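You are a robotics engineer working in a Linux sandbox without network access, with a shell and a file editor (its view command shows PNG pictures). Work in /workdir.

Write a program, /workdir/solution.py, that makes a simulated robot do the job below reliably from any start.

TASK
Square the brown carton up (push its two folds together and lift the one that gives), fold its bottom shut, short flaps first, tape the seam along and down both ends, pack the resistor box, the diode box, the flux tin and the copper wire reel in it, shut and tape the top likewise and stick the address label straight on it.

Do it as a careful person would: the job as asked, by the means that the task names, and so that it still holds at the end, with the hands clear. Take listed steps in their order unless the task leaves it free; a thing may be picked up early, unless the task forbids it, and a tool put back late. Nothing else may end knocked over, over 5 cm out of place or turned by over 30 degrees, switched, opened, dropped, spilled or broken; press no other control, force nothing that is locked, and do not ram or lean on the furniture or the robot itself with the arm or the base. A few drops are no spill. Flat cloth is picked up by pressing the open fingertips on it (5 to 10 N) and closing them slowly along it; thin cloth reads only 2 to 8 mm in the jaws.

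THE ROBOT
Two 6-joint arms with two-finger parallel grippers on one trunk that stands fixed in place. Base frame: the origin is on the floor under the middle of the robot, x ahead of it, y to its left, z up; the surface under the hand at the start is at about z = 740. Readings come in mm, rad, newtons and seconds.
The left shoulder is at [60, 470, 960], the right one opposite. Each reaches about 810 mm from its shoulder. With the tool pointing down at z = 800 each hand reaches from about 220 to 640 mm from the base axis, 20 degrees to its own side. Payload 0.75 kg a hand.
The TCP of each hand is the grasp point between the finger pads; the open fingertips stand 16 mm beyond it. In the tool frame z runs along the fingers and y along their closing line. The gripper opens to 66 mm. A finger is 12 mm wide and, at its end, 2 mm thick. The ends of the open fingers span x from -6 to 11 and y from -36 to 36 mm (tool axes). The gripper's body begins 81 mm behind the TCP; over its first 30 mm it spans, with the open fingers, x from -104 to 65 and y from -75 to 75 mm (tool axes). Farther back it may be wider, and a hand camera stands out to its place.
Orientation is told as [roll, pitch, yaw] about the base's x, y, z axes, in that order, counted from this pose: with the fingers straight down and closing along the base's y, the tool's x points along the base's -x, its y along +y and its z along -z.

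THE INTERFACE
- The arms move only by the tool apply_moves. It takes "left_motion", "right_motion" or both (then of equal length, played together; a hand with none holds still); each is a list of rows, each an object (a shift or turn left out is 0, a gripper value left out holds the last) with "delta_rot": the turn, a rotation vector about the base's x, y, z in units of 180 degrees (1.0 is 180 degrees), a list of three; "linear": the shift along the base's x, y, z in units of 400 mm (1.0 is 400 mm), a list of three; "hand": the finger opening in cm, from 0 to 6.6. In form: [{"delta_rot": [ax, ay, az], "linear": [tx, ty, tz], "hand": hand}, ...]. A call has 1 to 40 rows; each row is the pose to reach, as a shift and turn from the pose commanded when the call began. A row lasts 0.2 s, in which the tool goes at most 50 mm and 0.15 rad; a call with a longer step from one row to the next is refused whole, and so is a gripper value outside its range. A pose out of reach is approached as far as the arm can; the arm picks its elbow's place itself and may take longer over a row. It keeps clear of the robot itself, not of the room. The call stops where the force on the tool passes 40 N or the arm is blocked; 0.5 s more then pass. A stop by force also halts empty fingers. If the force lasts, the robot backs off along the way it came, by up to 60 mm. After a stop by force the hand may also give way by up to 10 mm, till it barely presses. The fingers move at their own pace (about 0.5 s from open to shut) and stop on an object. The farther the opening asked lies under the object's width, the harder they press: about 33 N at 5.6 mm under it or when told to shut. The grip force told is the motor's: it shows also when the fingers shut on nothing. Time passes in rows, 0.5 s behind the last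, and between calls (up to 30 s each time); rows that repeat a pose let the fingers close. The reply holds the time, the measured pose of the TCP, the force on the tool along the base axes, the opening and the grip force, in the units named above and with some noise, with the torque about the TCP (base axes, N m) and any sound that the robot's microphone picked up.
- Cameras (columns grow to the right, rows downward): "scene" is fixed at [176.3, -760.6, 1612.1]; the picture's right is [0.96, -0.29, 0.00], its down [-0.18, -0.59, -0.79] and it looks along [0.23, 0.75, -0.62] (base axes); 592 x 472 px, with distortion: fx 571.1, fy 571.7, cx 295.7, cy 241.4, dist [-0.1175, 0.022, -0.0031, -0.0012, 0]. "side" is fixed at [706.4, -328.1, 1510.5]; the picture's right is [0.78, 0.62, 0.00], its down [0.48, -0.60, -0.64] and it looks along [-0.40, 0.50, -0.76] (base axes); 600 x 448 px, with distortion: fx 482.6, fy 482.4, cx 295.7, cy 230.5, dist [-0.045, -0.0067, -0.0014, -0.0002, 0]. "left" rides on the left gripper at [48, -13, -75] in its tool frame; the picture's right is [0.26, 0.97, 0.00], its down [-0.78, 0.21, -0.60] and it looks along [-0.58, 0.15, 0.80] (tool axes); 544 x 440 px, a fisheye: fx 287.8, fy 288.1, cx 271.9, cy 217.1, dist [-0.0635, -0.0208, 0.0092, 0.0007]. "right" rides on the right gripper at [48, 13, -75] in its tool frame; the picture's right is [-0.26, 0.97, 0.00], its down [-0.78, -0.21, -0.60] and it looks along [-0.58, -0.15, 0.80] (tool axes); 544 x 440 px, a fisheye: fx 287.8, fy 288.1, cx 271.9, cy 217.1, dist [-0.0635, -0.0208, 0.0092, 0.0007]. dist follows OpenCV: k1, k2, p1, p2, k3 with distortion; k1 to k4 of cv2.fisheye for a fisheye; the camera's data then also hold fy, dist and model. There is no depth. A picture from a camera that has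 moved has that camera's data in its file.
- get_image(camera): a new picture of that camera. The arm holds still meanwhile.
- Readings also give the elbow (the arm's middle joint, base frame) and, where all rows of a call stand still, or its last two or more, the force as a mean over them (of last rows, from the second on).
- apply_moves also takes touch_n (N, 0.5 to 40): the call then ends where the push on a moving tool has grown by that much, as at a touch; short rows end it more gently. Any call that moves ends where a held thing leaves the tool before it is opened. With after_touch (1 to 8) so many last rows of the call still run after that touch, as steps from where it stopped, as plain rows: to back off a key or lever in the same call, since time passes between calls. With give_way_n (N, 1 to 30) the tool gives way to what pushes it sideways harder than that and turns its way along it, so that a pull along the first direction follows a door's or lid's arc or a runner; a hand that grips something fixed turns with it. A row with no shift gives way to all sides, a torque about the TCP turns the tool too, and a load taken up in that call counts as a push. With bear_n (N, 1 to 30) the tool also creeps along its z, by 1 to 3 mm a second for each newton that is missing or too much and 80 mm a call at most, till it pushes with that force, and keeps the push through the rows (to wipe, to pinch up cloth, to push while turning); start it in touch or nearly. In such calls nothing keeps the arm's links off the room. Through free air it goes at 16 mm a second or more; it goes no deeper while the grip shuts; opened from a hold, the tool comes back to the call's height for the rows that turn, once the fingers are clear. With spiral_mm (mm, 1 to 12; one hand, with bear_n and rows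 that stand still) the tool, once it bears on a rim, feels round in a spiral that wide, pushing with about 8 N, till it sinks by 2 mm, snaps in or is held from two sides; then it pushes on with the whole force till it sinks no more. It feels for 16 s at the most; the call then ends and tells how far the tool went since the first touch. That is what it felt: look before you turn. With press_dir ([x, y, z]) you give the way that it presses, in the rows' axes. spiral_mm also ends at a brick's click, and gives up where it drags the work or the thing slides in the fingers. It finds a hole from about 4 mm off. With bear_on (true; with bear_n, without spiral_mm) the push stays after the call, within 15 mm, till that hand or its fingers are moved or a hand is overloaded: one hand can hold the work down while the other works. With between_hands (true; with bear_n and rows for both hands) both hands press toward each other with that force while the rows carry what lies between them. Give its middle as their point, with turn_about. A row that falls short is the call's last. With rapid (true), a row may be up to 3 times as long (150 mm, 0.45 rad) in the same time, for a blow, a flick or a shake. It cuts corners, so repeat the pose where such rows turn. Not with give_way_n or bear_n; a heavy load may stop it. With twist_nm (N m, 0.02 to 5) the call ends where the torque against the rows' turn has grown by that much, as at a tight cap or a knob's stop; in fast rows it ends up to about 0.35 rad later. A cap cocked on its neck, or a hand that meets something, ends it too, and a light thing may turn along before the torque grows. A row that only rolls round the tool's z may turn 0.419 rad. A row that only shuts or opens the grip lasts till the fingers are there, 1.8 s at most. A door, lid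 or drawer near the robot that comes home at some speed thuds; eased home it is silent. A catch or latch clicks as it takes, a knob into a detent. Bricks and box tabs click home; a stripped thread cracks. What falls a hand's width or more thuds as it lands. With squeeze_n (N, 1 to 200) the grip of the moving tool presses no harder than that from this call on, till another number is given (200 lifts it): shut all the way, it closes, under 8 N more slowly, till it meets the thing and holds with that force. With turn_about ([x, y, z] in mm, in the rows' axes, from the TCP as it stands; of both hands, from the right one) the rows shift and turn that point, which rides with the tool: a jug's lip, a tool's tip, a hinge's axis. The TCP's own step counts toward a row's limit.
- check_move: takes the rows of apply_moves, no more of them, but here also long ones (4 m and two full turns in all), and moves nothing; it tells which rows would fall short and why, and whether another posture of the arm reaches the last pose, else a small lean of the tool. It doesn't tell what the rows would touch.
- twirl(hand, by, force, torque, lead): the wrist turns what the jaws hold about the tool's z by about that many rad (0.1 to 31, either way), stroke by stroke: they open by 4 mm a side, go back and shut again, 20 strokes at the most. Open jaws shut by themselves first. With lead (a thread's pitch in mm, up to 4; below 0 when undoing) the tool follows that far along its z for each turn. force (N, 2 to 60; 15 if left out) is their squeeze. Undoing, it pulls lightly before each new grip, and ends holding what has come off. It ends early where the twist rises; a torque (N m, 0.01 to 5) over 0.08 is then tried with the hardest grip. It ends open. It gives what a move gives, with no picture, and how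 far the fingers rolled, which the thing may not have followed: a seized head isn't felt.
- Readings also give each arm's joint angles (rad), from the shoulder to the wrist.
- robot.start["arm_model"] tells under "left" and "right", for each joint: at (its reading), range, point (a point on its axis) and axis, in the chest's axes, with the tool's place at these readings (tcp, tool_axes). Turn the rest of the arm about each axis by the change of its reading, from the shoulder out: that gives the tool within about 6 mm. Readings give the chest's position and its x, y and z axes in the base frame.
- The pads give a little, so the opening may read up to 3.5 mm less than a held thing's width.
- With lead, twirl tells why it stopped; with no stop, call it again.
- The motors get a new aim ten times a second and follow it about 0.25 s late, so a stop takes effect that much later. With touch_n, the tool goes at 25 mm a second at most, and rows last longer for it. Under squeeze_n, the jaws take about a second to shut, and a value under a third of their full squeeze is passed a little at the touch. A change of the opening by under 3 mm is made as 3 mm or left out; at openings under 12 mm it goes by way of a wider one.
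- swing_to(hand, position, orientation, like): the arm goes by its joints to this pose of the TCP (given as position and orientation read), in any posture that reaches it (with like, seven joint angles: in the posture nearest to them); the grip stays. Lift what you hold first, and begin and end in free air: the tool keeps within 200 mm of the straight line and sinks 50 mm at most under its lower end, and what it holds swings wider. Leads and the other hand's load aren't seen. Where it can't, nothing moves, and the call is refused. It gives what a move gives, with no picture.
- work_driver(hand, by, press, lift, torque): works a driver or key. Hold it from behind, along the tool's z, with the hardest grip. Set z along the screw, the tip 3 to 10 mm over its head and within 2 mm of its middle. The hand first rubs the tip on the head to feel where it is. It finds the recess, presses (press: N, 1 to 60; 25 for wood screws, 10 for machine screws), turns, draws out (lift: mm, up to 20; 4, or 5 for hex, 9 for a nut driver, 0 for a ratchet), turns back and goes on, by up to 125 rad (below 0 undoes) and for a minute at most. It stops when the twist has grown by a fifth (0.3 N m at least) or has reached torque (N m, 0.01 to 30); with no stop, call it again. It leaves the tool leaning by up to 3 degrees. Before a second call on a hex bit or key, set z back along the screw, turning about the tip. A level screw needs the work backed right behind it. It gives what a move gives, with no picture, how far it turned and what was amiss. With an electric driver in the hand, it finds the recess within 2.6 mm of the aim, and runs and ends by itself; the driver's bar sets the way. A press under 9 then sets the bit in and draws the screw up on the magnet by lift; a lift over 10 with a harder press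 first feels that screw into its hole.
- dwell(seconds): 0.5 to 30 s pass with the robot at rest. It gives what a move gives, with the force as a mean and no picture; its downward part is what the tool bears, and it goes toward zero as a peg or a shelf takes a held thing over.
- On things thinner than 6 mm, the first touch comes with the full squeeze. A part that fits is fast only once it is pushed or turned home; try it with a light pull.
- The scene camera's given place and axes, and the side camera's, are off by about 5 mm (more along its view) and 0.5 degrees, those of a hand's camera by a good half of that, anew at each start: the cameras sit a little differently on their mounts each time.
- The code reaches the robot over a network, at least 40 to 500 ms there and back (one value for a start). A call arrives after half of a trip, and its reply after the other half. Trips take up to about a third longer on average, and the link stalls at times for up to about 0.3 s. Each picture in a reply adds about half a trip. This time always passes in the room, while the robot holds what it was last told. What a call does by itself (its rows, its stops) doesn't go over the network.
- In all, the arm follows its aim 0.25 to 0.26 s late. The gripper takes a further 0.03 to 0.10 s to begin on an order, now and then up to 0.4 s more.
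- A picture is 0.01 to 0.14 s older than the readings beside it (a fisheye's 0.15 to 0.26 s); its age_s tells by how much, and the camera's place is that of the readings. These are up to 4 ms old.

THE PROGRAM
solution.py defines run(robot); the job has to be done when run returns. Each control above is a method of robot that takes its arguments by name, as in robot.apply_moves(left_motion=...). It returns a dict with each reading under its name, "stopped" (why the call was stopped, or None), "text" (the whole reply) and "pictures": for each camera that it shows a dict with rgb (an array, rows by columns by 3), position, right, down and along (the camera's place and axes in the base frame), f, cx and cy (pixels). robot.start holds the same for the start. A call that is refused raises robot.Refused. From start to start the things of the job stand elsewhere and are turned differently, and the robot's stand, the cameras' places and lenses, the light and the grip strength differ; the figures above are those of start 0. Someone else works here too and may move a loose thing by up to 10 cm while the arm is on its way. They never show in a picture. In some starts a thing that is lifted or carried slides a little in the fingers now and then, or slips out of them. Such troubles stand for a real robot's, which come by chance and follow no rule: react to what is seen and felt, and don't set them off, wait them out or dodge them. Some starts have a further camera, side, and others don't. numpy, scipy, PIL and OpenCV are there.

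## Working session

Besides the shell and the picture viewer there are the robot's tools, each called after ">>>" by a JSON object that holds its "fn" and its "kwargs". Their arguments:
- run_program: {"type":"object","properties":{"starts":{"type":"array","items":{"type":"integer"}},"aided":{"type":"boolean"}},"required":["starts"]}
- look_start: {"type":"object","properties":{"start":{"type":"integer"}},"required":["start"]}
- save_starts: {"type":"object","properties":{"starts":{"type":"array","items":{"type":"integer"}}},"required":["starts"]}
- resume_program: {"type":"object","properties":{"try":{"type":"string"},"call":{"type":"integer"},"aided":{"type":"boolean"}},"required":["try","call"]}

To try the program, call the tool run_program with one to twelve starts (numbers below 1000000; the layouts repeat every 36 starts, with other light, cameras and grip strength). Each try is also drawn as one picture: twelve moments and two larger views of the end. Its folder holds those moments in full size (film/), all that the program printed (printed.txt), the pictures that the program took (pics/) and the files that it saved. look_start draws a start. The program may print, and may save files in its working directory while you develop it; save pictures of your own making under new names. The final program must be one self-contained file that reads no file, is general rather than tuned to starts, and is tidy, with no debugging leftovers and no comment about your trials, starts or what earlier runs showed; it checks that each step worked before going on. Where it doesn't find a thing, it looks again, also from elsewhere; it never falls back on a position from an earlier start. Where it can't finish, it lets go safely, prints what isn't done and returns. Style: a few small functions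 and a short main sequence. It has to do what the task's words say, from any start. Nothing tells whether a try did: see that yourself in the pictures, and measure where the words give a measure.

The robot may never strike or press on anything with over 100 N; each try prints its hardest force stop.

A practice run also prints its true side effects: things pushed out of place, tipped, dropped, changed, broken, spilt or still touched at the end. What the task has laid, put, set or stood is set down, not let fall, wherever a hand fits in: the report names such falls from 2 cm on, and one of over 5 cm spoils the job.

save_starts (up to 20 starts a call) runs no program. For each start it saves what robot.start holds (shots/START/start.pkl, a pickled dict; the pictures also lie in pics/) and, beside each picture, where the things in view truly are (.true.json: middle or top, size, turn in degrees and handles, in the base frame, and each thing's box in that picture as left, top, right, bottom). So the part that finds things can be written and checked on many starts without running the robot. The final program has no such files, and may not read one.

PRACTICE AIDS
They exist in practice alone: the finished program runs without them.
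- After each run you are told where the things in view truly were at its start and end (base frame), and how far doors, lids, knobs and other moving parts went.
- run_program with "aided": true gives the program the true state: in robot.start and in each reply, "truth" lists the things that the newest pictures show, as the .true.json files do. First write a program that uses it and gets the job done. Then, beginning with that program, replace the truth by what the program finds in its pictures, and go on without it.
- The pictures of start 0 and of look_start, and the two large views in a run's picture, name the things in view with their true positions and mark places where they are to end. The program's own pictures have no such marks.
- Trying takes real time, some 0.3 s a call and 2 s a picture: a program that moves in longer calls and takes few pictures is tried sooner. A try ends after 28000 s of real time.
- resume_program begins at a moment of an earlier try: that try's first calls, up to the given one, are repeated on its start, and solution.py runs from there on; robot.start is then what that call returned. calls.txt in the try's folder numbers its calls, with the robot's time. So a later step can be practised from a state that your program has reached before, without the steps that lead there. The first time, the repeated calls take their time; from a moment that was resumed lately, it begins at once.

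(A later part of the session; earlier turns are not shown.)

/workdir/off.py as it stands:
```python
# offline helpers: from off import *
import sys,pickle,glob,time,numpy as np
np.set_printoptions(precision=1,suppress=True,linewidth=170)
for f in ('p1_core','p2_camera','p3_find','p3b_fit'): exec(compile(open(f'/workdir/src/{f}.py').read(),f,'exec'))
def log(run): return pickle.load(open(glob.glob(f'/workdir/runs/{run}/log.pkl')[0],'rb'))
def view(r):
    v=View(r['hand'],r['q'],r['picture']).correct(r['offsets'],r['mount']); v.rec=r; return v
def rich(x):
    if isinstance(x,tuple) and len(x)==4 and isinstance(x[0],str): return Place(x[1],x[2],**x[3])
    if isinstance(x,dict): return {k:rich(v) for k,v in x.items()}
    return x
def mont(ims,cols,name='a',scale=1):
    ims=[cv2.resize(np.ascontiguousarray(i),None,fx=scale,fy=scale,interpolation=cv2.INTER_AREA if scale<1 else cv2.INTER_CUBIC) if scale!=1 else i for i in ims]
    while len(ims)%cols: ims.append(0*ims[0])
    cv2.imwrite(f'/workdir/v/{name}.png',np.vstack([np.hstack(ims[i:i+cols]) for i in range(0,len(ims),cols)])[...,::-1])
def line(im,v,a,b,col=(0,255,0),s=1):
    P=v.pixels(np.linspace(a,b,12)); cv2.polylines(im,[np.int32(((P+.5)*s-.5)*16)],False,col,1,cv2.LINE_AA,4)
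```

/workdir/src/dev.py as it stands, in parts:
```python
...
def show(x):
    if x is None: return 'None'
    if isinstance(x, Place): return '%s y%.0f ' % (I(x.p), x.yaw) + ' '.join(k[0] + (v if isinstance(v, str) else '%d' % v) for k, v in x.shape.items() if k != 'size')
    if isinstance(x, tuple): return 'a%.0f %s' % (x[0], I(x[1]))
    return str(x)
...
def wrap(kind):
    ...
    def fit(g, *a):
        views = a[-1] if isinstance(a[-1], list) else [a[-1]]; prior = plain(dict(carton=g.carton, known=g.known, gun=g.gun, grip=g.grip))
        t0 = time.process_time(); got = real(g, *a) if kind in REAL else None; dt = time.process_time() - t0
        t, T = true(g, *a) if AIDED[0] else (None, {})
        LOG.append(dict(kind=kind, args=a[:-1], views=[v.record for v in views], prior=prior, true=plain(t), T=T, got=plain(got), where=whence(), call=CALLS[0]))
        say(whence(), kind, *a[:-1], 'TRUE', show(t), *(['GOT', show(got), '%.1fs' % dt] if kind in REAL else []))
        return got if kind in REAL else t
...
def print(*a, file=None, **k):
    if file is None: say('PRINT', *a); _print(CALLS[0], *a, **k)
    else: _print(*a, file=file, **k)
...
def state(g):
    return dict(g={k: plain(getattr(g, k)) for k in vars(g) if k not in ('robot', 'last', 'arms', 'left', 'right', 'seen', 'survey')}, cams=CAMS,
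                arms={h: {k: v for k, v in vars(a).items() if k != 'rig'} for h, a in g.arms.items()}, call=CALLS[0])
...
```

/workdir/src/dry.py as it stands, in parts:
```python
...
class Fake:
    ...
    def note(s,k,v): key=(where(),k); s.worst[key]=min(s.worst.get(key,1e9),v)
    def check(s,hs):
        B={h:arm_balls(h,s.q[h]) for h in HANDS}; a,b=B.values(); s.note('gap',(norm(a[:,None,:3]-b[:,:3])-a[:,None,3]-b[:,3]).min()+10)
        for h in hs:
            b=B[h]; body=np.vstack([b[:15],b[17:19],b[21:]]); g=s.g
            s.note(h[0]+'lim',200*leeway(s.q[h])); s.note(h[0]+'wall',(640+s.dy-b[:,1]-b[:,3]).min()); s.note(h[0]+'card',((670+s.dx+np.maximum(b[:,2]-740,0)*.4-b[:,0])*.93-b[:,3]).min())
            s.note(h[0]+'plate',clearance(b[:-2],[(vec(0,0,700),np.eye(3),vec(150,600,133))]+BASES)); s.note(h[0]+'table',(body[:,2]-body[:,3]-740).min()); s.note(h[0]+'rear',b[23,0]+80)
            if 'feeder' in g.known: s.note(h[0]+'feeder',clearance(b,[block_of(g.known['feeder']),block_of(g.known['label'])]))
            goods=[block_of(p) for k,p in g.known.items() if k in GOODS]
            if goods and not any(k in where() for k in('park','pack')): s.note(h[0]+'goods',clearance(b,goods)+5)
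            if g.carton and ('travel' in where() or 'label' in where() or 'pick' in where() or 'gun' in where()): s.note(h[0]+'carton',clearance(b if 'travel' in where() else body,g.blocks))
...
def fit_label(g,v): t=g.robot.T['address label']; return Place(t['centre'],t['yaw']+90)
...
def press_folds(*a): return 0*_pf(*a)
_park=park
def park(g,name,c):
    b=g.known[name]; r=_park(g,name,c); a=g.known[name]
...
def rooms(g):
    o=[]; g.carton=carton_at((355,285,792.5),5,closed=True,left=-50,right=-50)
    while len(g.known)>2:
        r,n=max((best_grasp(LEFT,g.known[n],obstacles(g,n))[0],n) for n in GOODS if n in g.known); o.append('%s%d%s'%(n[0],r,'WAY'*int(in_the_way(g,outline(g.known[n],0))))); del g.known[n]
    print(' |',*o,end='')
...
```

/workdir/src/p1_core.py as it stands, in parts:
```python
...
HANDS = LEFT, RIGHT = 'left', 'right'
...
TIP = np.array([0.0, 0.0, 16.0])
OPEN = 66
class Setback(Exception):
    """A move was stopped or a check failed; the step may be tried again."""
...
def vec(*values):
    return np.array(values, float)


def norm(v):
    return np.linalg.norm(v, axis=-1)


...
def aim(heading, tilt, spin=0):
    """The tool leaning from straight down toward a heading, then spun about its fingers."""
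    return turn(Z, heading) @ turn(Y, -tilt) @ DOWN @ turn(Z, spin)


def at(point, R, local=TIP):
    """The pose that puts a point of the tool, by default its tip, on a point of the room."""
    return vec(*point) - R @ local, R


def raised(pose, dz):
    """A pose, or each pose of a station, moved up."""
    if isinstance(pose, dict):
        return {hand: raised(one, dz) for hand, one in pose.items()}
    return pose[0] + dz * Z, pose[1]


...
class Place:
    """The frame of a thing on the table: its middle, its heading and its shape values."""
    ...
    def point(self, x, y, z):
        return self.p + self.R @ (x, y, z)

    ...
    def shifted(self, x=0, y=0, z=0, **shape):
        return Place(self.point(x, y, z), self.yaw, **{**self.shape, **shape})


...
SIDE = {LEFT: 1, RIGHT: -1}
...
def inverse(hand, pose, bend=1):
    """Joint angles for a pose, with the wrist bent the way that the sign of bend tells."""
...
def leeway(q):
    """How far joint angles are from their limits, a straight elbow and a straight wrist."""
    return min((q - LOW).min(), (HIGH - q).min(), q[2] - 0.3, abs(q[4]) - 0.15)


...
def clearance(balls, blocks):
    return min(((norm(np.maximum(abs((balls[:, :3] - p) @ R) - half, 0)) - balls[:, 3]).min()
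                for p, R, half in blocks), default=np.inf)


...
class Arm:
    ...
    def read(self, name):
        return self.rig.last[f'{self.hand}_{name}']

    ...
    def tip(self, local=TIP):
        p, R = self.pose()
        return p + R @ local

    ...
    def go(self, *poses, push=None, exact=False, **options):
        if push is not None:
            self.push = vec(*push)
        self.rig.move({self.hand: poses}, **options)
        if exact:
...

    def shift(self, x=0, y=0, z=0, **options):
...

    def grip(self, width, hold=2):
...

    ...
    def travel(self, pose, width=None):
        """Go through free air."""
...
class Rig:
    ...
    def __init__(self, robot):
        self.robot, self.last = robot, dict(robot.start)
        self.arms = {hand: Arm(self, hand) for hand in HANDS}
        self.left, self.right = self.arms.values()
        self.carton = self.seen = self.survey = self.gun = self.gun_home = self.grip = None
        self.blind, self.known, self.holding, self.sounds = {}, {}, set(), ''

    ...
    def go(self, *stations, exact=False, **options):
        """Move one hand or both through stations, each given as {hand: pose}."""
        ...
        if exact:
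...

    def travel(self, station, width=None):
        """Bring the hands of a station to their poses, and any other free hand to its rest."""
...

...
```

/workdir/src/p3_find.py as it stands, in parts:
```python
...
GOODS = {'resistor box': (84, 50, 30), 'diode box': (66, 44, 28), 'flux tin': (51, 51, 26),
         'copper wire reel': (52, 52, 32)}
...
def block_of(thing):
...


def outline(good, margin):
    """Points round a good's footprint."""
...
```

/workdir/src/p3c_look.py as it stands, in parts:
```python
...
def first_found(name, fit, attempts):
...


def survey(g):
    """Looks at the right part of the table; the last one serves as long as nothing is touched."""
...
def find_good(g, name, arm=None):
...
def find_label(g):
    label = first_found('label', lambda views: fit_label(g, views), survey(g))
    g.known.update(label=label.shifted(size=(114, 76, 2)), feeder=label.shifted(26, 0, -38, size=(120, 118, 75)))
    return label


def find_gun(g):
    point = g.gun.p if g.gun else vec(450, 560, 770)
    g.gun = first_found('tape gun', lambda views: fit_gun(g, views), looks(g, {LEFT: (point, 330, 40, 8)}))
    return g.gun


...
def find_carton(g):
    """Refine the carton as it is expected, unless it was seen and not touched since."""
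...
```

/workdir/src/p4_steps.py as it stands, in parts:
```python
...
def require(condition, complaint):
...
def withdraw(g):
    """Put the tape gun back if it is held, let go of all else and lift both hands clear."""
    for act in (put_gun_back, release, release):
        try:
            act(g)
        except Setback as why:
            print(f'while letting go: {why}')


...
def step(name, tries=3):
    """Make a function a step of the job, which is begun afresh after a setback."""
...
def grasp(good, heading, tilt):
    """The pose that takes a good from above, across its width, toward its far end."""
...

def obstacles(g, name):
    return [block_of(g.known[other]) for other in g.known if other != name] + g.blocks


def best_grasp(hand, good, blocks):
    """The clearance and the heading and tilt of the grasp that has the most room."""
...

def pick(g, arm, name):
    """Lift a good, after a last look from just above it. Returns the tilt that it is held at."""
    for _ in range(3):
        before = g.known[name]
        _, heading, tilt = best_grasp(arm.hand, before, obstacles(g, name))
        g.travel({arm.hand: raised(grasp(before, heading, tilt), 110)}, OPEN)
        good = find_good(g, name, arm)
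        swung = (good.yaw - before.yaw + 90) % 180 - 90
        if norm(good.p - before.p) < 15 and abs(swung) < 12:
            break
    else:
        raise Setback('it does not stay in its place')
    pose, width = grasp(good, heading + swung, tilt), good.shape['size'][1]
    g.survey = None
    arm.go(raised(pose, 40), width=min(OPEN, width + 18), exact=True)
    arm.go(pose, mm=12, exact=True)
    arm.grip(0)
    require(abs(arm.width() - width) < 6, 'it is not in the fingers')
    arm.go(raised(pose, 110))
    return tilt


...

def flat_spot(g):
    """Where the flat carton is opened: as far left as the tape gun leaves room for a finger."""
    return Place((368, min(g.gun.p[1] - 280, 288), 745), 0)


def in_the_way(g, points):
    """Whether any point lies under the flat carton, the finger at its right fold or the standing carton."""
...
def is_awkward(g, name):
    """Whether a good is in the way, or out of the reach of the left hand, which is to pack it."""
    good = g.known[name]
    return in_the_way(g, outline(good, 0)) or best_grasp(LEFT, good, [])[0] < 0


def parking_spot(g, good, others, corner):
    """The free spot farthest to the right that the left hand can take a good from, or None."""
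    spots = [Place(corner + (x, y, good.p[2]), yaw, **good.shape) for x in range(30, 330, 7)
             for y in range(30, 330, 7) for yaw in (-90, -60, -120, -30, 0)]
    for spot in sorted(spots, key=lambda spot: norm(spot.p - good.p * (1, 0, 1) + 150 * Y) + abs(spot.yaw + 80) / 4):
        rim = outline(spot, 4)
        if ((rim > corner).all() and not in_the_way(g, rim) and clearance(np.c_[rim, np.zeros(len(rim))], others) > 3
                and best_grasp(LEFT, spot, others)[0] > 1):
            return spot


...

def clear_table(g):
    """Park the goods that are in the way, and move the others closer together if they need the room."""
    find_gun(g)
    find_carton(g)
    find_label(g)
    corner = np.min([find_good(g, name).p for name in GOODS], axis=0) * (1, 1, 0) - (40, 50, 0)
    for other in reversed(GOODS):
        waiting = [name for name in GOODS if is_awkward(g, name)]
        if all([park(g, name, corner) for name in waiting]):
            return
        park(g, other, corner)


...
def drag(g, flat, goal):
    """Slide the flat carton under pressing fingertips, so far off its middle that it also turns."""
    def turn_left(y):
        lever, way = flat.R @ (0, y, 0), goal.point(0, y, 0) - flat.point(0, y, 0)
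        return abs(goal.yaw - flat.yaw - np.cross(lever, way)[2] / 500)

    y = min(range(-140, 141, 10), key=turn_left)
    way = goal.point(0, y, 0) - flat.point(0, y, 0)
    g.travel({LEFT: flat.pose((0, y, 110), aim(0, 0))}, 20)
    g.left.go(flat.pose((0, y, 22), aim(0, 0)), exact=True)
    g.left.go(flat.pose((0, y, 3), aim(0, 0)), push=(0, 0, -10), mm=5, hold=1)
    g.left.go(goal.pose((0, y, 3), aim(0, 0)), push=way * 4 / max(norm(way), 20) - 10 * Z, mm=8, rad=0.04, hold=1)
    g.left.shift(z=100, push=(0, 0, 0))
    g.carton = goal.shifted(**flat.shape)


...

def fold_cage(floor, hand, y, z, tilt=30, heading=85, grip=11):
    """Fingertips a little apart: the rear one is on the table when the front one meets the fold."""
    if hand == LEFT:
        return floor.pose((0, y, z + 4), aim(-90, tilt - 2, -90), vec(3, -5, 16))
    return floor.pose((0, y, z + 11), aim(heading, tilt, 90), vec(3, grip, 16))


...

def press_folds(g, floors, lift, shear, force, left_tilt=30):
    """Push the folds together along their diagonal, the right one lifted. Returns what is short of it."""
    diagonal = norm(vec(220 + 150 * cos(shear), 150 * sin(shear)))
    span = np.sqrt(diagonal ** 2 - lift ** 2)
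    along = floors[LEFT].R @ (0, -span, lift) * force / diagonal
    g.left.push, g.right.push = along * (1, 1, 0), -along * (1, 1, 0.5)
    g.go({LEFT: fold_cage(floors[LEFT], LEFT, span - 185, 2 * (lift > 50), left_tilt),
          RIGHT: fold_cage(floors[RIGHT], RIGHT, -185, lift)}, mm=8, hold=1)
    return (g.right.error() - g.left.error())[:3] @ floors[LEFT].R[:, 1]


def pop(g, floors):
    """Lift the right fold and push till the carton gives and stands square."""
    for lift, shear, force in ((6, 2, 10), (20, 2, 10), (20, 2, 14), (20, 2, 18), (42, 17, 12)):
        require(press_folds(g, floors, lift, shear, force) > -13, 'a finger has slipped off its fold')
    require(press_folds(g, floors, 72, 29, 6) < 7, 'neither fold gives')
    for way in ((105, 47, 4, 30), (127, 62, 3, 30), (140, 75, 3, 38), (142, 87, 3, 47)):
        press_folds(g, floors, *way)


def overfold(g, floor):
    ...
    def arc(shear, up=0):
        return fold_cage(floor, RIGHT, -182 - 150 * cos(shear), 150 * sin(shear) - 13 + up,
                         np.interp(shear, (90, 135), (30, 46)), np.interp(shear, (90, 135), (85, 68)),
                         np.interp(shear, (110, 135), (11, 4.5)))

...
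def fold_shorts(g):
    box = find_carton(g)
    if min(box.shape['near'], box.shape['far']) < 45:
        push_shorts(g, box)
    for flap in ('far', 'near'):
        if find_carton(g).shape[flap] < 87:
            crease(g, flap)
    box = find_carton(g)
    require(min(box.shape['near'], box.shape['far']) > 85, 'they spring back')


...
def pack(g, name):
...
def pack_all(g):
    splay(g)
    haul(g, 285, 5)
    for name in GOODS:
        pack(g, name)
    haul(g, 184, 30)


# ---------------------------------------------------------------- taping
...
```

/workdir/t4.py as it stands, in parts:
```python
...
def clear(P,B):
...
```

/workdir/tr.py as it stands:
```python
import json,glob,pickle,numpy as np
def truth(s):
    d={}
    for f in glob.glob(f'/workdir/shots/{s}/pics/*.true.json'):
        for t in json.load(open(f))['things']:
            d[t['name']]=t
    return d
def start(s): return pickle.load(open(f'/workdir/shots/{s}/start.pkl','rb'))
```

```bash
cd /workdir && cat > ed1.py <<'E'
import re
p='/workdir/src/p4_steps.py'; s=open(p).read()
def sub(a,b,n=1):
    global s
    assert s.count(a)>=1,a
    s=s.replace(a,b) if n==0 else s.replace(a,b,n)
def between(a,b,new):
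    global s
    i=s.index(a); j=s.index(b,i); s=s[:i]+new+s[j:]
sub('''    """Put the tape gun back if it is held, let go of all else and lift both hands clear."""
    for act in (put_gun_back, release, release):''','''    """Put back the tape gun or a good if one is held, let go of all else and lift both hands clear."""
    for act in (put_gun_back, put_good_back, release, release):''')
between('def pick(','def flat_spot','''def slide(arm, start, end, force):
    """Press the fingertips on a thing and slide it over the table."""
    way = end[0] - start[0]
    arm.rig.travel({arm.hand: raised(start, 105)}, 20)
    arm.go(raised(start, 20), exact=True)
    arm.go(start, push=-force * Z, mm=5, hold=1)
    arm.go(end, push=force * (0.4 * way / max(norm(way), 20) - Z), mm=8, rad=0.04, hold=1)
    arm.shift(z=100, push=(0, 0, 0))


def draw_out(g, name):
    """Slide a good away from the label if the open fingers would brush that."""
    good, label = g.known[name], g.known['label']
    if max(best_grasp(hand, good, [block_of(label), block_of(g.known['feeder'])])[0] for hand in HANDS) < 0:
        top = good.point(0, 0, good.shape['size'][2] / 2 - 2)
        hand, R = max(((hand, aim(label.yaw - 45 * SIDE[hand], 14)) for hand in HANDS),
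                      key=lambda way: leeway(inverse(way[0], at(top, way[1]))))
        slide(g.arms[hand], at(top, R), at(top - 35 * label.R[:, 0], R), 6)
        g.survey = None
        find_good(g, name, g.arms[hand])


def pick(g, arm, name):
    """Lift a good, after a last look from just above it."""
    for _ in range(3):
        before = g.known[name]
        _, heading, tilt = best_grasp(arm.hand, before, obstacles(g, name))
        g.travel({arm.hand: raised(grasp(before, heading, tilt), 110)}, OPEN)
        good = find_good(g, name, arm)
        swung = (good.yaw - before.yaw + 90) % 180 - 90
        if norm(good.p - before.p) < 15 and abs(swung) < 12:
            break
    else:
        raise Setback('it does not stay in its place')
    pose, width = grasp(good, heading + swung, tilt), good.shape['size'][1]
    g.survey = None
    arm.go(raised(pose, 40), width=min(OPEN, width + 18), exact=True)
    arm.go(pose, mm=12, exact=True)
    arm.grip(0)
    require(abs(arm.width() - width) < 6, 'it is not in the fingers')
    g.taken = arm, pose
    arm.go(raised(pose, 110))


def set_down(arm, pose, above):
    arm.travel(raised(pose, above))
    arm.go(raised(pose, 45), exact=True)
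    arm.go(raised(pose, 1), mm=8, hold=1)
    arm.rig.taken = None
    arm.grip(min(OPEN, arm.width() + 11), hold=3)
    arm.go(raised(pose, 40), mm=10)
    arm.go(raised(pose, above))


def put_good_back(g):
    if g.taken:
        (arm, pose), g.taken = g.taken, None
        if arm.width() > 20:
            arm.shift(z=max(1, 950 - arm.tip()[2]))
            set_down(arm, pose, 110)


''')
between('def parking_spot','def clear_table','''def parking_spot(g, hand, good, others, corner):
    """The free spot farthest to the right where a hand can put a good and the left hand can take it."""
    spots = [Place(corner + (x, y, good.p[2]), yaw, **good.shape) for x in range(30, 330, 7)
             for y in range(30, 330, 7) for yaw in (-90, -60, -120, -30, 0)]
    for spot in sorted(spots, key=lambda spot: norm(spot.p - good.p * (1, 0, 1) + 150 * Y) + abs(spot.yaw + 80) / 4):
        rim = np.vstack([outline(spot, 5), spot.p])
        if ((rim > corner).all() and not in_the_way(g, rim) and clearance(np.c_[rim, np.zeros(len(rim))], others) > 3
                and all(best_grasp(one, spot, others)[0] > 2 for one in {LEFT, hand})):
            return spot


@step('move the {} out of the way')
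def park(g, name, corner):
    """Returns False if there is no room for the good as yet."""
    find_good(g, name)
    draw_out(g, name)
    good, others = g.known[name], obstacles(g, name)
    hand = max(HANDS, key=lambda hand: min(best_grasp(hand, good, others)[0], 4))
    spot = parking_spot(g, hand, good, others, corner)
    if spot is None:
        return False
    if norm(spot.p - good.p) > 8 or is_awkward(g, name):
        pick(g, g.arms[hand], name)
        set_down(g.arms[hand], grasp(spot, *best_grasp(hand, spot, others)[1:]), 110)
        g.known[name] = spot
        require(norm(find_good(g, name, g.arms[hand]).p - spot.p) < 15, 'it is not where it was put')
    return True


''')
sub('''    """Whether a good is in the way, or out of the reach of the left hand, which is to pack it."""
    good = g.known[name]
    return in_the_way(g, outline(good, 0)) or best_grasp(LEFT, good, [])[0] < 0''','''    """Whether a good is in the way, or hard to take for the left hand, which is to pack it."""
    good = g.known[name]
    return in_the_way(g, outline(good, 0)) or best_grasp(LEFT, good, fixtures(g))[0] < 0''')
sub('''def obstacles(g, name):
    return [block_of(g.known[other]) for other in g.known if other != name] + g.blocks
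''','''def fixtures(g):
    """The label, with the space under it, and its feeder."""
    return [block_of(g.label.shifted(x, 0, -38, size=size)) for x, size in ((0, (114, 76, 76)), (26, (120, 118, 76)))]


def obstacles(g, name):
    return [block_of(g.known[other]) for other in g.known if other != name] + fixtures(g) + g.blocks
''')
sub('''    good, label = g.known[name], g.known['label']
    if max(best_grasp(hand, good, [block_of(label), block_of(g.known['feeder'])])[0] for hand in HANDS) < 0:''','''    good, label = g.known[name], g.label
    if max(best_grasp(hand, good, fixtures(g))[0] for hand in HANDS) < 0:''')
between('''    way = goal.point(0, y, 0) - flat.point(0, y, 0)
    g.travel({LEFT: flat''','''    g.carton = goal.shifted(**flat.shape)''','''    slide(g.left, flat.pose((0, y, 3), aim(0, 0)), goal.pose((0, y, 3), aim(0, 0)), 10)
''')
between('def fold_cage','def press_folds','''def fold_cage(floor, hand, y, z, tilt=30, heading=85, grip=9.5):
    """Fingertips a little apart: the rear one is on the table when the front one meets the fold's hinge."""
    if hand == LEFT:
        return floor.pose((0, y, z + 4), aim(-90, tilt - 2, -90), vec(3, -5, 16))
    return floor.pose((0, y, z + 9.5), aim(heading, tilt, 90), vec(3, grip, 16))


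def cage_folds(g, floor):
    """Feel for the table beside both folds and close in on them. Returns each hand's own floor."""
    def cages(out, left, right):
        return {hand: fold_cage(floors[hand], hand, SIDE[hand] * (185 + out), up)
                for hand, up in zip(HANDS, (left, right))}

    def feel(axis):
        for hand, pose in cages(0, 0, 0).items():
            floors[hand] = floors[hand].shifted(*(g.arms[hand].tip() - pose[0] - pose[1] @ TIP) @ floor.R * axis)

    floors = dict.fromkeys(HANDS, floor)
    g.travel(cages(15, 105, 105))
    g.go(cages(12, 20, 20), width={LEFT: 5, RIGHT: 15}, exact=True)
    g.left.push = g.right.push = -4 * Z
    g.go(cages(10, -3, -8), mm=5, hold=1)
    feel(Z)
    g.left.push, g.right.push = floor.R @ (0, -7, -2), floor.R @ (0, 7, -4)
    g.go(cages(6, -1, -3), cages(-4, -1, -3), mm=4, hold=2)
    feel(Y)
    return floors


''')
sub('''((6, 2, 10), (20, 2, 10), (20, 2, 14), (20, 2, 18), (42, 17, 12))''','''((24, 2, 4), (24, 2, 10), (24, 2, 14), (24, 2, 19), (45, 18, 10))''')
sub('''np.interp(shear, (110, 135), (11, 4.5)))''','''np.interp(shear, (110, 135), (9.5, 3)))''')
sub('''    box = find_carton(g)
    box = find_carton(g)
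''','''    box = find_carton(g)
''')
sub('''    box = find_carton(g)
    pick(g, g.left, name)''','''    box = find_carton(g)
    draw_out(g, name)
    pick(g, g.left, name)''')
sub('''    for name in GOODS:
        pack(g, name)
''','''    for name in GOODS:
        find_good(g, name)
    while g.known:
        pack(g, max(g.known, key=lambda name: min(best_grasp(LEFT, g.known[name], obstacles(g, name))[0], 2)))
''')
open(p,'w').write(s)
p='/workdir/src/p3c_look.py'; s=open(p).read()
between("    label = first_found('label'","def find_gun(","""    g.label = first_found('label', lambda views: fit_label(g, views), survey(g))
    return g.label


""")
open(p,'w').write(s)
p='/workdir/src/p1_core.py'; s=open(p).read()
sub("self.carton = self.seen = self.survey = self.gun = self.gun_home = self.grip = None","self.carton = self.seen = self.survey = self.label = self.taken = None\n        self.gun = self.gun_home = self.grip = None")
open(p,'w').write(s)
p='/workdir/src/dry.py'; s=open(p).read()
sub("if 'feeder' in g.known: s.note(h[0]+'feeder',clearance(b,[block_of(g.known['feeder']),block_of(g.known['label'])]))","if g.label: s.note(h[0]+'feeder',clearance(b,fixtures(g)))")
sub("while len(g.known)>2:","while g.known:")
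sub("_park=park\n","""_slide=slide
def slide(arm,a,b,f):
    _slide(arm,a,b,f); g=arm.rig
    if f==6:
        n=min(g.known,key=lambda n:norm(g.known[n].p-a[0])); g.known[n]=Place(g.known[n].p+b[0]-a[0],g.known[n].yaw,**g.known[n].shape); print(' RAKE',n[0],arm.hand[0],end='')
_park=park
""")
open(p,'w').write(s)
p='/workdir/src/dev.py'; s=open(p).read()
sub("gun=g.gun, grip=g.grip))","gun=g.gun, grip=g.grip, label=g.label))")
sub("'seen', 'survey')}","'seen', 'survey', 'taken')}")
open(p,'w').write(s)
E
python3 ed1.py && python3 src/dry.py "*range(36)" park 2>&1 | sed -E 's/ +calls.*cpu/ cpu/; s/clear_table\///' | cut -c1-160 | head -70
```

```text
0  r 322,143 >606,76,-60  d 362,37 >347,-15,-30 | c12 d12 f12 r7 cpu 3
      park/set_down : lfeeder 5
1  d 393,-93 >395,-99,-90 | r12 f12 d12 c12 cpu 1
2  r 321,31 >332,-27,-120  d 442,46 >416,-20,-120 | c12 r12 f12 d8 cpu 2
      park/set_down : lfeeder 8
3  r 330,1 >390,-52,-30  d 479,17 >453,-3,-60 | c12 r12 d12 f12 cpu 2
      park/pick : rfeeder -1
      park/set_down : rfeeder 4
4  r 323,25 >330,-41,-30 | f12 d12 c12 r12 cpu 1
5  r 307,37 >304,-15,-90 | r12 d12 c12 f11 cpu 1
6  r 318,26 >406,-88,-60  d 444,30 >441,-4,-60 | c12 d10 r3 f5 cpu 2
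      park/pick : rfeeder 7
      park/set_down : rlim 10, rfeeder 4
7  r 333,11 >361,-46,-120 RAKE d r  d 483,-2 >473,-67,-30 | c12 d8 f12 r12 cpu 2
      park/pick : lfeeder 10
8  r 318,65 >588,115,-90  d 423,25 >420,10,-90 | f12 d12 c12 r5 cpu 2
9  r 339,12 >386,-42,-90 | c12 r12 f12 d2 cpu 1
10  r 327,11 >365,-118,-90 | d12 c12 r4 f9 cpu 1
11  r 330,131 >587,169,-90  d 440,62 >482,-62,-30 | r12 f12 c12 d7 cpu 2
      park/pick : lfeeder 5
      park/set_down : lfeeder 6
12  r 322,54 >583,137,-90  d 410,62 >387,-10,-90 | r12 f12 c12 d12 cpu 2
13 RAKE d l  d 450,29 >440,-18,-60 | r12 c12 f9 d8 cpu 1
      find_carton/travel : rlim 7
      park/set_down : lfeeder 3
14  r 314,34 >338,10,0  d 443,73 >492,-60,-30 | f12 d12 c12 r12 cpu 2
      park/pick : rfeeder 0
15  d 398,-7 >388,-17,-90 | r12 c12 f11 d4 cpu 1
      park/pick : lfeeder -1
      park/set_down : lfeeder 1
16  r 337,94 >373,-12,-30  d 450,80 >450,16,-90 | c12 r12 d10 f12 cpu 2
      park/set_down : lfeeder 8
17  r 407,38 >398,-20,-90  d 493,31 >489,15,-90 | r12 f12 d12 c12 cpu 2
      park/set_down : rfeeder -4
18  r 325,7 >322,-33,-90 | r12 d12 c12 f12 cpu 1
19  r 322,28 >606,75,-60  d 447,18 >417,-37,-90 | r12 c12 f9 d12 cpu 2
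20  r 341,6 >587,124,-90 | r12 f12 d12 c12 cpu 2
21  r 304,41 >385,-110,-90 RAKE d r  d 466,-55 >462,-82,-30 | f12 c12 r12 d7 cpu 2
      park/pick : lfeeder 6
      park/set_down : lfeeder 6
22  r 287,18 >284,-13,-90  d 409,29 >382,-34,-60 | r12 f12 c12 d12 cpu 2
23  r 306,105 >366,-10,-30  d 409,62 NOROOM  c 317,-64 >317,-94,-90  d 409,62 NOROOM  f 431,-81 >429,-94,-90  d 409,62 NOROOM  d 409,62 NOROOM  d 409,62 NOROOM 
      find_carton/travel : rlim 10
      park/pick : lfeeder 11
      park/set_down : lfeeder 11
24  r 359,74 >358,-3,-30 RAKE d l  d 467,33 >463,11,-30 | c12 r12 f8 d8 cpu 2
      park/pick : lfeeder 8
      park/set_down : lfeeder 4
      park/draw_out/slide : lfeeder 0
25  r 315,19 >329,-14,-60  d 421,21 >462,-21,-60 | f12 c12 r12 d2 cpu 2
      park/set_down : lfeeder -5
26  r 296,47 >307,0,-120  d 401,43 >405,14,-120 | c12 r12 f10 d12 cpu 2
27  r 334,86 >361,-42,-60  d 425,27 >424,-7,-90 | f12 c11 d9 r12 cpu 2
28  r 319,-6 >374,-58,-90 RAKE d l  d 448,5 >437,-23,-60 | c12 f7 r12 d12 cpu 2
      park/set_down : lfeeder 6
29  r 361,56 >505,-51,-60 | f12 d12 c12 r4 cpu 1
      park/set_down : lfeeder 6
30  r 329,52 >380,-116,-90  d 458,30 >408,-32,-90 | d12 f12 c12 r12 cpu 2
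31  r 322,62 >319,-34,-90 RAKE d l  d 412,45 >585,141,-90  f 540,206 >459,-41,-90 | d12 c12 r12 f3 cpu 3
      park/set_down : lfeeder 5
32  r 368,70 >359,7,0  d 467,77 >464,21,-60 | r12 f12 d12 c12 cpu 2
      park/pick : lfeeder 5
      park/set_down : lfeeder 11
33  d 455,51 >447,-106,-60  f 536,-93 >489,-43,-90 | r12 c12 d8 f4 cpu 30
      park/pick : rfeeder 6
      park/set_down : rfeeder 7
34 | r12 d12 c12 f5 cpu 0
35  r 300,16 >297,-5,-90 | r12 f12 c12 d9 cpu 1
```

```bash
cd /workdir && cat > ed.py <<'E'
# from ed import *; f('p4_steps'); sub(a,b); between(a,b,new); save()
S={}
def f(name): save(); S['p']=f'/workdir/src/{name}.py'; S['s']=open(S['p']).read()
def sub(a,b,n=1):
    c=S['s'].count(a); assert c>=1,('missing',a); assert n==0 or c==n,('count',c,a)
    S['s']=S['s'].replace(a,b)
def between(a,b,new):
    s=S['s']; i=s.index(a); j=s.index(b,i) if b else len(s); S['s']=s[:i]+new+s[j:]
def save():
    if S: open(S['p'],'w').write(S['s'])
E
python3 - <<'E'
from ed import *
f('p4_steps')
sub('''all(best_grasp(one, spot, others)[0] > 2 for one in {LEFT, hand})):''','''best_grasp(LEFT, spot, fixtures(g))[0] > 5 and best_grasp(hand, spot, others)[0] > 0):''')
save()
E
python3 src/dry.py "*range(36)" park 2>&1 | grep -v "^   " | sed -E 's/ +calls.*cpu/ cpu/; s/clear_table\///' | cut -c1-160 | head -70
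```

```text
0  r 322,143 >606,76,-60  d 362,37 >347,-15,-30 | c12 d12 f12 r7 cpu 3
1  d 393,-93 >395,-99,-90 | r12 f12 d12 c12 cpu 1
2  r 321,31 >332,-27,-120  d 442,46 >416,-20,-120 | c12 r12 f12 d8 cpu 2
3  r 330,1 >383,-45,-60  d 479,17 >453,-3,-60 | d12 c12 r12 f12 cpu 2
4  r 323,25 >330,-41,-30 | f12 d12 c12 r12 cpu 1
5  r 307,37 >304,-15,-90 | r12 d12 c12 f11 cpu 1
6  r 318,26 >406,-95,-90  d 444,30 >434,-4,-90 | c12 d6 f3 r12 cpu 2
7  r 333,11 >347,-46,-30 RAKE d r  d 483,-2 >473,-60,-60 | c12 r12 f12 d7 cpu 2
8  r 318,65 >588,115,-90  d 423,25 >413,-4,-120 | f12 d12 c12 r5 cpu 2
9  r 339,12 >393,-49,-90 | c12 f7 r12 d2 cpu 1
10  r 327,11 >365,-118,-90 | d12 c12 r4 f9 cpu 1
11  r 330,131 >587,169,-90  d 440,62 >482,-62,-30 | r12 f12 c12 d7 cpu 2
12  r 322,54 >583,137,-90  d 410,62 >387,-10,-90 | r12 f12 c12 d12 cpu 2
13 RAKE d l  d 450,29 >440,-18,-60 | r12 c12 f9 d8 cpu 1
14  r 314,34 >324,10,0  d 443,73 >492,-60,-30 | f12 d12 c12 r12 cpu 2
15  d 398,-7 >381,-17,-90 | r12 c12 f11 d10 cpu 1
16  r 337,94 >373,-12,-30  d 450,80 >450,16,-90 | c12 r12 d10 f12 cpu 2
17  r 407,38 >398,-20,-90  d 493,31 >489,15,-90 | r12 f12 d12 c12 cpu 2
18  r 325,7 >322,-33,-90 | r12 d12 c12 f12 cpu 1
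19  r 322,28 >606,75,-60  d 447,18 >417,-37,-90 | r12 c12 f9 d12 cpu 2
20  r 341,6 >587,124,-90 | r12 f12 d12 c12 cpu 2
21  r 304,41 >385,-110,-90 RAKE d r  d 466,-55 >448,-82,-60 | f12 c12 r8 d5 cpu 2
22  r 287,18 >284,-13,-90  d 409,29 >368,-41,-60 | r12 f12 c12 d12 cpu 2
23  r 306,105 >345,-3,-30  d 409,62 >436,-3,-90 | c12 r12 d5 f11 cpu 2
24  r 359,74 >358,-3,-30 RAKE d l  d 467,33 >456,11,-30 | c12 r12 f9 d12 cpu 2
25  r 315,19 >336,-28,-30  d 421,21 >455,-14,-60 | c12 r12 f12 d10 cpu 2
26  r 296,47 >307,0,-120  d 401,43 >405,14,-120 | c12 r12 f10 d12 cpu 1
27  r 334,86 >368,-56,-30  d 425,27 >438,-7,-90 | d12 c12 r12 f12 cpu 2
28  r 319,-6 >360,-65,-30 RAKE d l  d 448,5 >430,-30,-60 | c12 r12 d12 f12 cpu 2
29  r 361,56 >512,-44,-30 | f12 c12 d7 r7 cpu 1
30  r 329,52 >380,-116,-90  d 458,30 >408,-32,-90 | d12 f12 c12 r12 cpu 2
31  r 322,62 >319,-34,-90 RAKE d l  d 412,45 >585,141,-90  f 540,206 >424,29,-90 | d12 c12 r12 f12 cpu 3
32  r 368,70 >359,7,0  d 467,77 >464,21,-60 | r12 f12 d12 c12 cpu 2
33  d 455,51 >447,-106,-60  f 536,-93 >482,-50,-90 | r12 c12 d3 f11 cpu 13
34 | r12 d12 c12 f5 cpu 0
35  r 300,16 >297,-5,-90 | r12 f12 c12 d9 cpu 1
```

```bash
cd /workdir && cat > t12.py <<'E'
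from off import *
L=log('088_start1')
for i,e in enumerate(L):
    if e['kind'] in('cal','good'): continue
    t=rich(e['true']); pr=rich(e['prior'])
    def sh(x):
        if x is None: return 'None'
        if isinstance(x,tuple): return 'a%.0f %s'%(x[0],x[1])
        return '%s y%.0f '%(x.p.round().astype(int),x.yaw)+' '.join(k[0]+(v[:2] if isinstance(v,str) else '%d'%v) for k,v in x.shape.items() if k not in('size','closed','tilt'))
    print(i,e['where'].replace('/find_carton',''),''.join(v['hand'][0] for v in e['views']),sh(t),'| prior',sh(pr['carton']) if e['kind']=='carton' else '')
E
python3 t12.py | cut -c1-190
```

```text
20 clear_table/find_gun l [498 543 769] y-2  | prior 
21 clear_table lr [423 260 746] y2 lly s2 n0 f0 r0 l0 | prior None
22 clear_table/find_label lr [575 -29 815] y-2  | prior 
30 square_up/lay_ready lr [374 259 746] y-2 lly s2 n0 f0 r0 l0 | prior [368 263 745] y0 lly s2 n0 f0 r0 l0
31 square_up/lay_ready lr [376 266 746] y-3 lly s2 n0 f0 r0 l0 | prior [374 259 746] y-2 lly s2 n0 f0 r0 l0
32 square_up lr [379 215 818] y-9 lly s85 n0 f0 r0 l0 | prior [377 216 820] y-3 lly s83 n0 f0 r0 l0
33 push_shorts_singly r [369 180 866] y33 lst s80 n0 f0 r0 l0 | prior [382 186 866] y32 lst s85 n0 f0 r0 l0
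34 push_shorts_singly l [378 186 866] y33 lst s88 n64 f0 r0 l0 | prior [369 180 866] y33 lst s80 n60 f0 r0 l0
35 push_shorts_singly l [376 187 866] y33 lst s88 n64 f55 r0 l0 | prior [378 186 866] y33 lst s88 n64 f55 r0 l0
36 fold_shorts lr [378 188 866] y32 lst s87 n64 f97 r0 l0 | prior [376 187 866] y33 lst s88 n64 f94 r0 l0
37 fold_shorts lr [371 188 866] y34 lst s87 n100 f97 r0 l0 | prior [378 188 866] y32 lst s87 n94 f97 r0 l0
38 fold_longs lr [364 191 866] y32 lst s87 n100 f97 r48 l49 | prior [371 188 866] y34 lst s87 n100 f97 r47 l47
39 tape l [367 186 866] y33 lst s87 n100 f97 r90 l90 | prior [364 191 866] y32 lst s87 n100 f97 r90 l90
40 tape/take_gun/find_gun l [498 543 769] y-2  | prior 
41 tape/take_gun/find_gun_in_hand l a119 [121.  -39.7 219.2] | prior 
42 tape/roll_tape/find_gun_in_hand l a119 [122.  -37.7 220. ] | prior 
43 tape/roll_tape/find_gun_in_hand l a119 [117.5 -39.6 219.6] | prior 
44 tape lr [384 196 866] y30 lst s87 n99 f97 r90 l90 | prior [367 186 866] y33 lst s87 n100 f97 r90 l90
45 tip_over lr [404 201 866] y1 lst s87 n99 f97 r90 l90 | prior [383 200 866] y0 lst s87 n99 f97 r90 l90
46 tip_over lr [390 200 854] y1 lon s87 n0 f0 r0 l0 | prior [396 200 854] y0 lon s90 n0 f0 r0 l0
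47 stand_on_bottom lr [381 184 792] y30 lst s92 n0 f1 r0 l0 | prior [385 182 792] y32 lst s90 n0 f0 r0 l0
48 pack_all/splay lr [378 186 792] y31 lst s92 n0 f1 r-52 l-51 | prior [381 184 792] y30 lst s92 n0 f1 r-50 l-50
49 pack_all/haul lr [342 286 792] y5 lst s92 n0 f1 r-52 l-51 | prior [346 285 792] y5 lst s92 n0 f1 r-52 l-51
51 pack_all/pack lr [342 286 792] y5 lst s92 n0 f1 r-52 l-51 | prior [342 286 792] y5 lst s92 n0 f1 r-52 l-51
53 pack_all/pack lr [342 286 792] y5 lst s92 n0 f1 r-51 l-51 | prior [342 286 792] y5 lst s92 n0 f1 r-52 l-51
55 pack_all/pack lr [342 286 792] y5 lst s92 n0 f1 r-51 l-51 | prior [342 286 792] y5 lst s92 n0 f1 r-51 l-51
57 pack_all/haul lr [343 291 792] y6 lst s92 n0 f1 r-51 l-51 | prior [342 286 792] y5 lst s92 n0 f1 r-51 l-51
58 pack_all/haul lr [376 187 792] y30 lst s92 n0 f1 r-51 l-51 | prior [378 184 792] y30 lst s92 n0 f1 r-51 l-51
59 fold_shorts lr [375 186 792] y30 lst s92 n57 f54 r-51 l-51 | prior [376 187 792] y30 lst s92 n56 f56 r-51 l-51
60 fold_shorts lr [370 186 792] y29 lst s92 n57 f98 r-51 l-51 | prior [375 186 792] y30 lst s92 n57 f94 r-51 l-51
61 fold_shorts lr [366 184 792] y28 lst s92 n100 f98 r-51 l-51 | prior [370 186 792] y29 lst s92 n94 f98 r-51 l-51
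62 fold_longs lr [366 189 792] y27 lst s92 n100 f98 r45 l47 | prior [366 184 792] y28 lst s92 n100 f98 r47 l47
63 tape/line_up lr [369 191 792] y34 lst s92 n100 f98 r45 l47 | prior [367 186 792] y35 lst s92 n100 f98 r45 l47
64 tape l [369 191 792] y34 lst s92 n100 f98 r90 l90 | prior [369 191 792] y34 lst s92 n100 f98 r90 l90
65 tape/take_gun/find_gun l [498 544 769] y-2  | prior 
66 tape/take_gun/find_gun_in_hand l a118 [117.6 -39.7 223.3] | prior 
67 tape/roll_tape/find_gun_in_hand l a117 [118.2 -39.9 224.6] | prior 
68 tape/roll_tape/find_gun_in_hand l a117 [114.8 -40.9 223.5] | prior 
69 tape lr [384 200 792] y31 lst s92 n99 f98 r90 l90 | prior [369 191 792] y34 lst s92 n100 f98 r90 l90
70 stick_label/take_label/find_label lr [575 -29 815] y-2  | prior 
```

```bash
cd /workdir && cat > t13.py <<'E'
from off import *
L=log(sys.argv[1]); ims=[]
for i in map(int,sys.argv[2].split(',')):
    for r in L[i]['views']:
        im=r['picture']['rgb'].copy(); cv2.putText(im,str(i),(5,25),0,0.8,(0,255,0),2); ims.append(im)
mont(ims,int(sys.argv[3]),scale=float(sys.argv[4]))
E
python3 t13.py 088_start1 21,30,32,33,34,36,38 4 0.85
```

```text
(no output)
```

View /workdir/v/a.png

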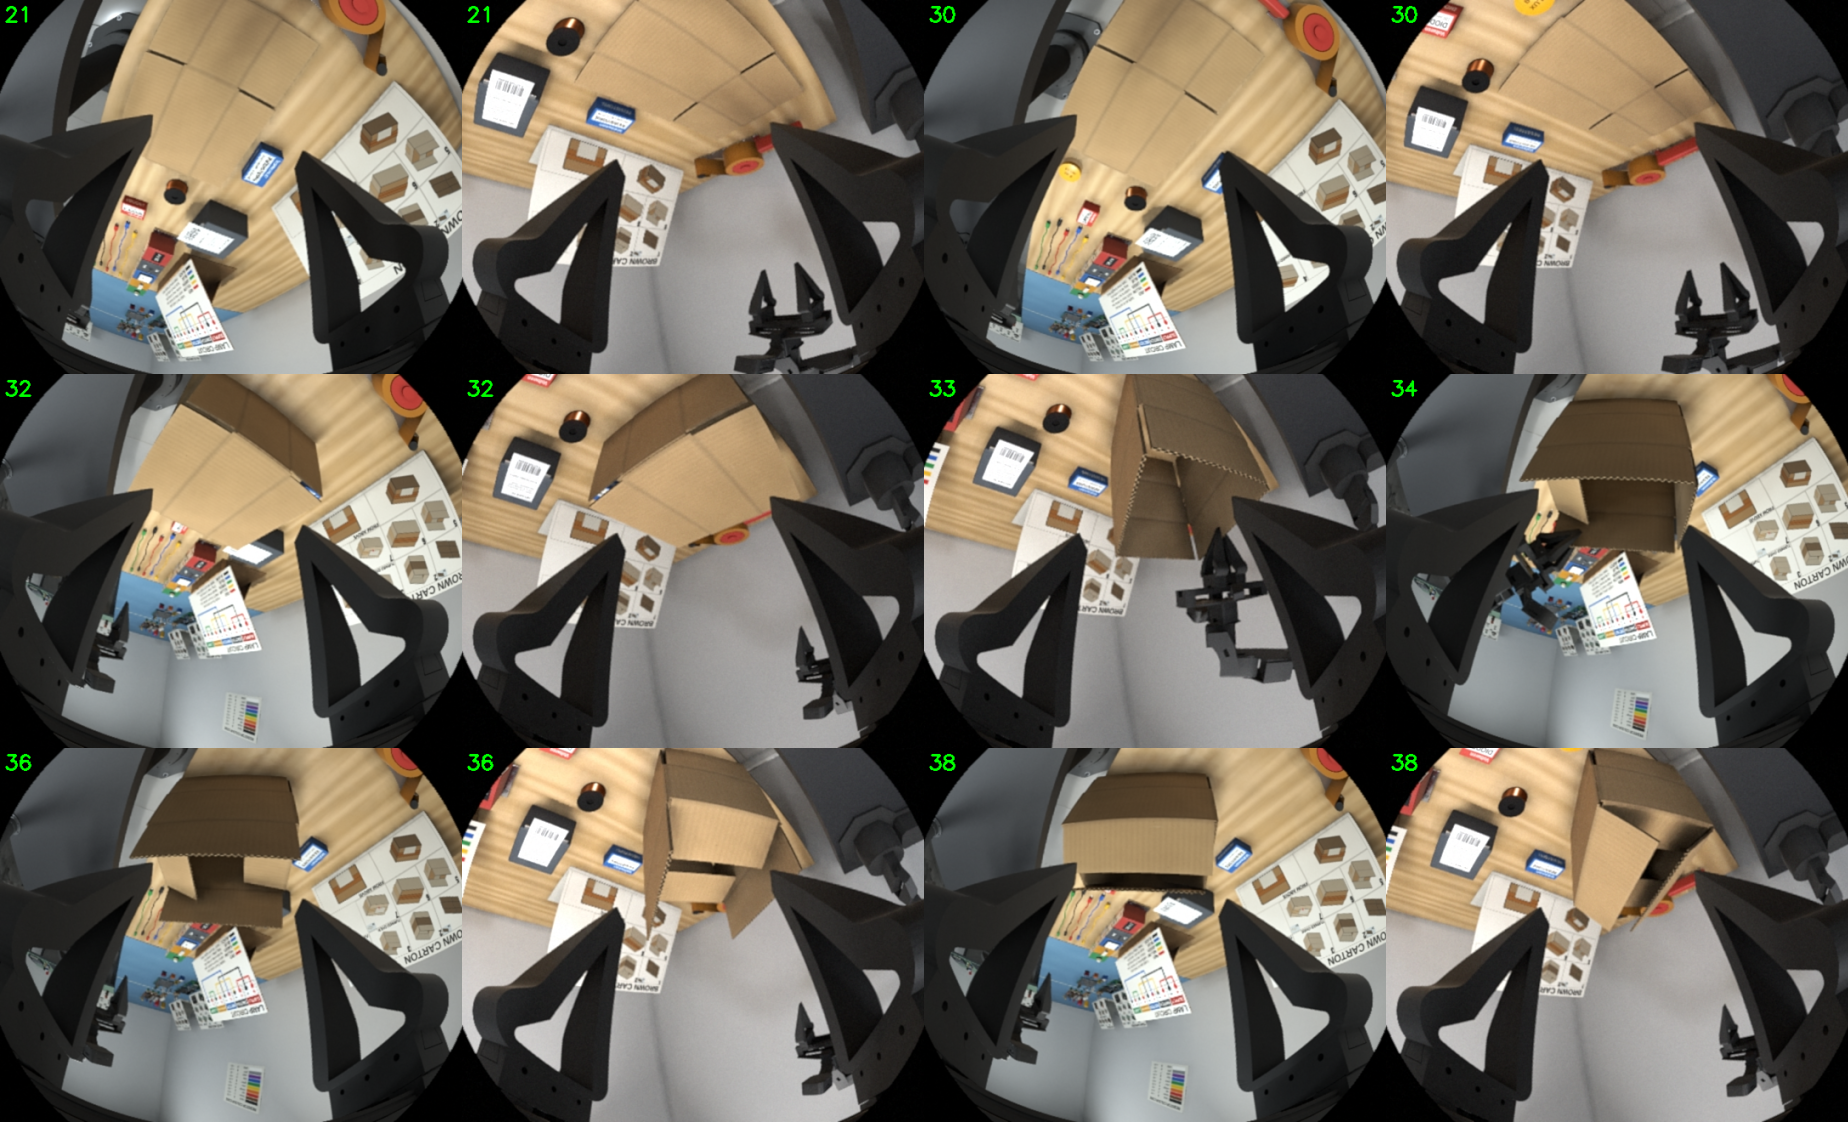

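```bash
cd /workdir && python3 t13.py 088_start1 39,41,42,43,44,46,55,69 4 0.85
```

```text
(no output)
```

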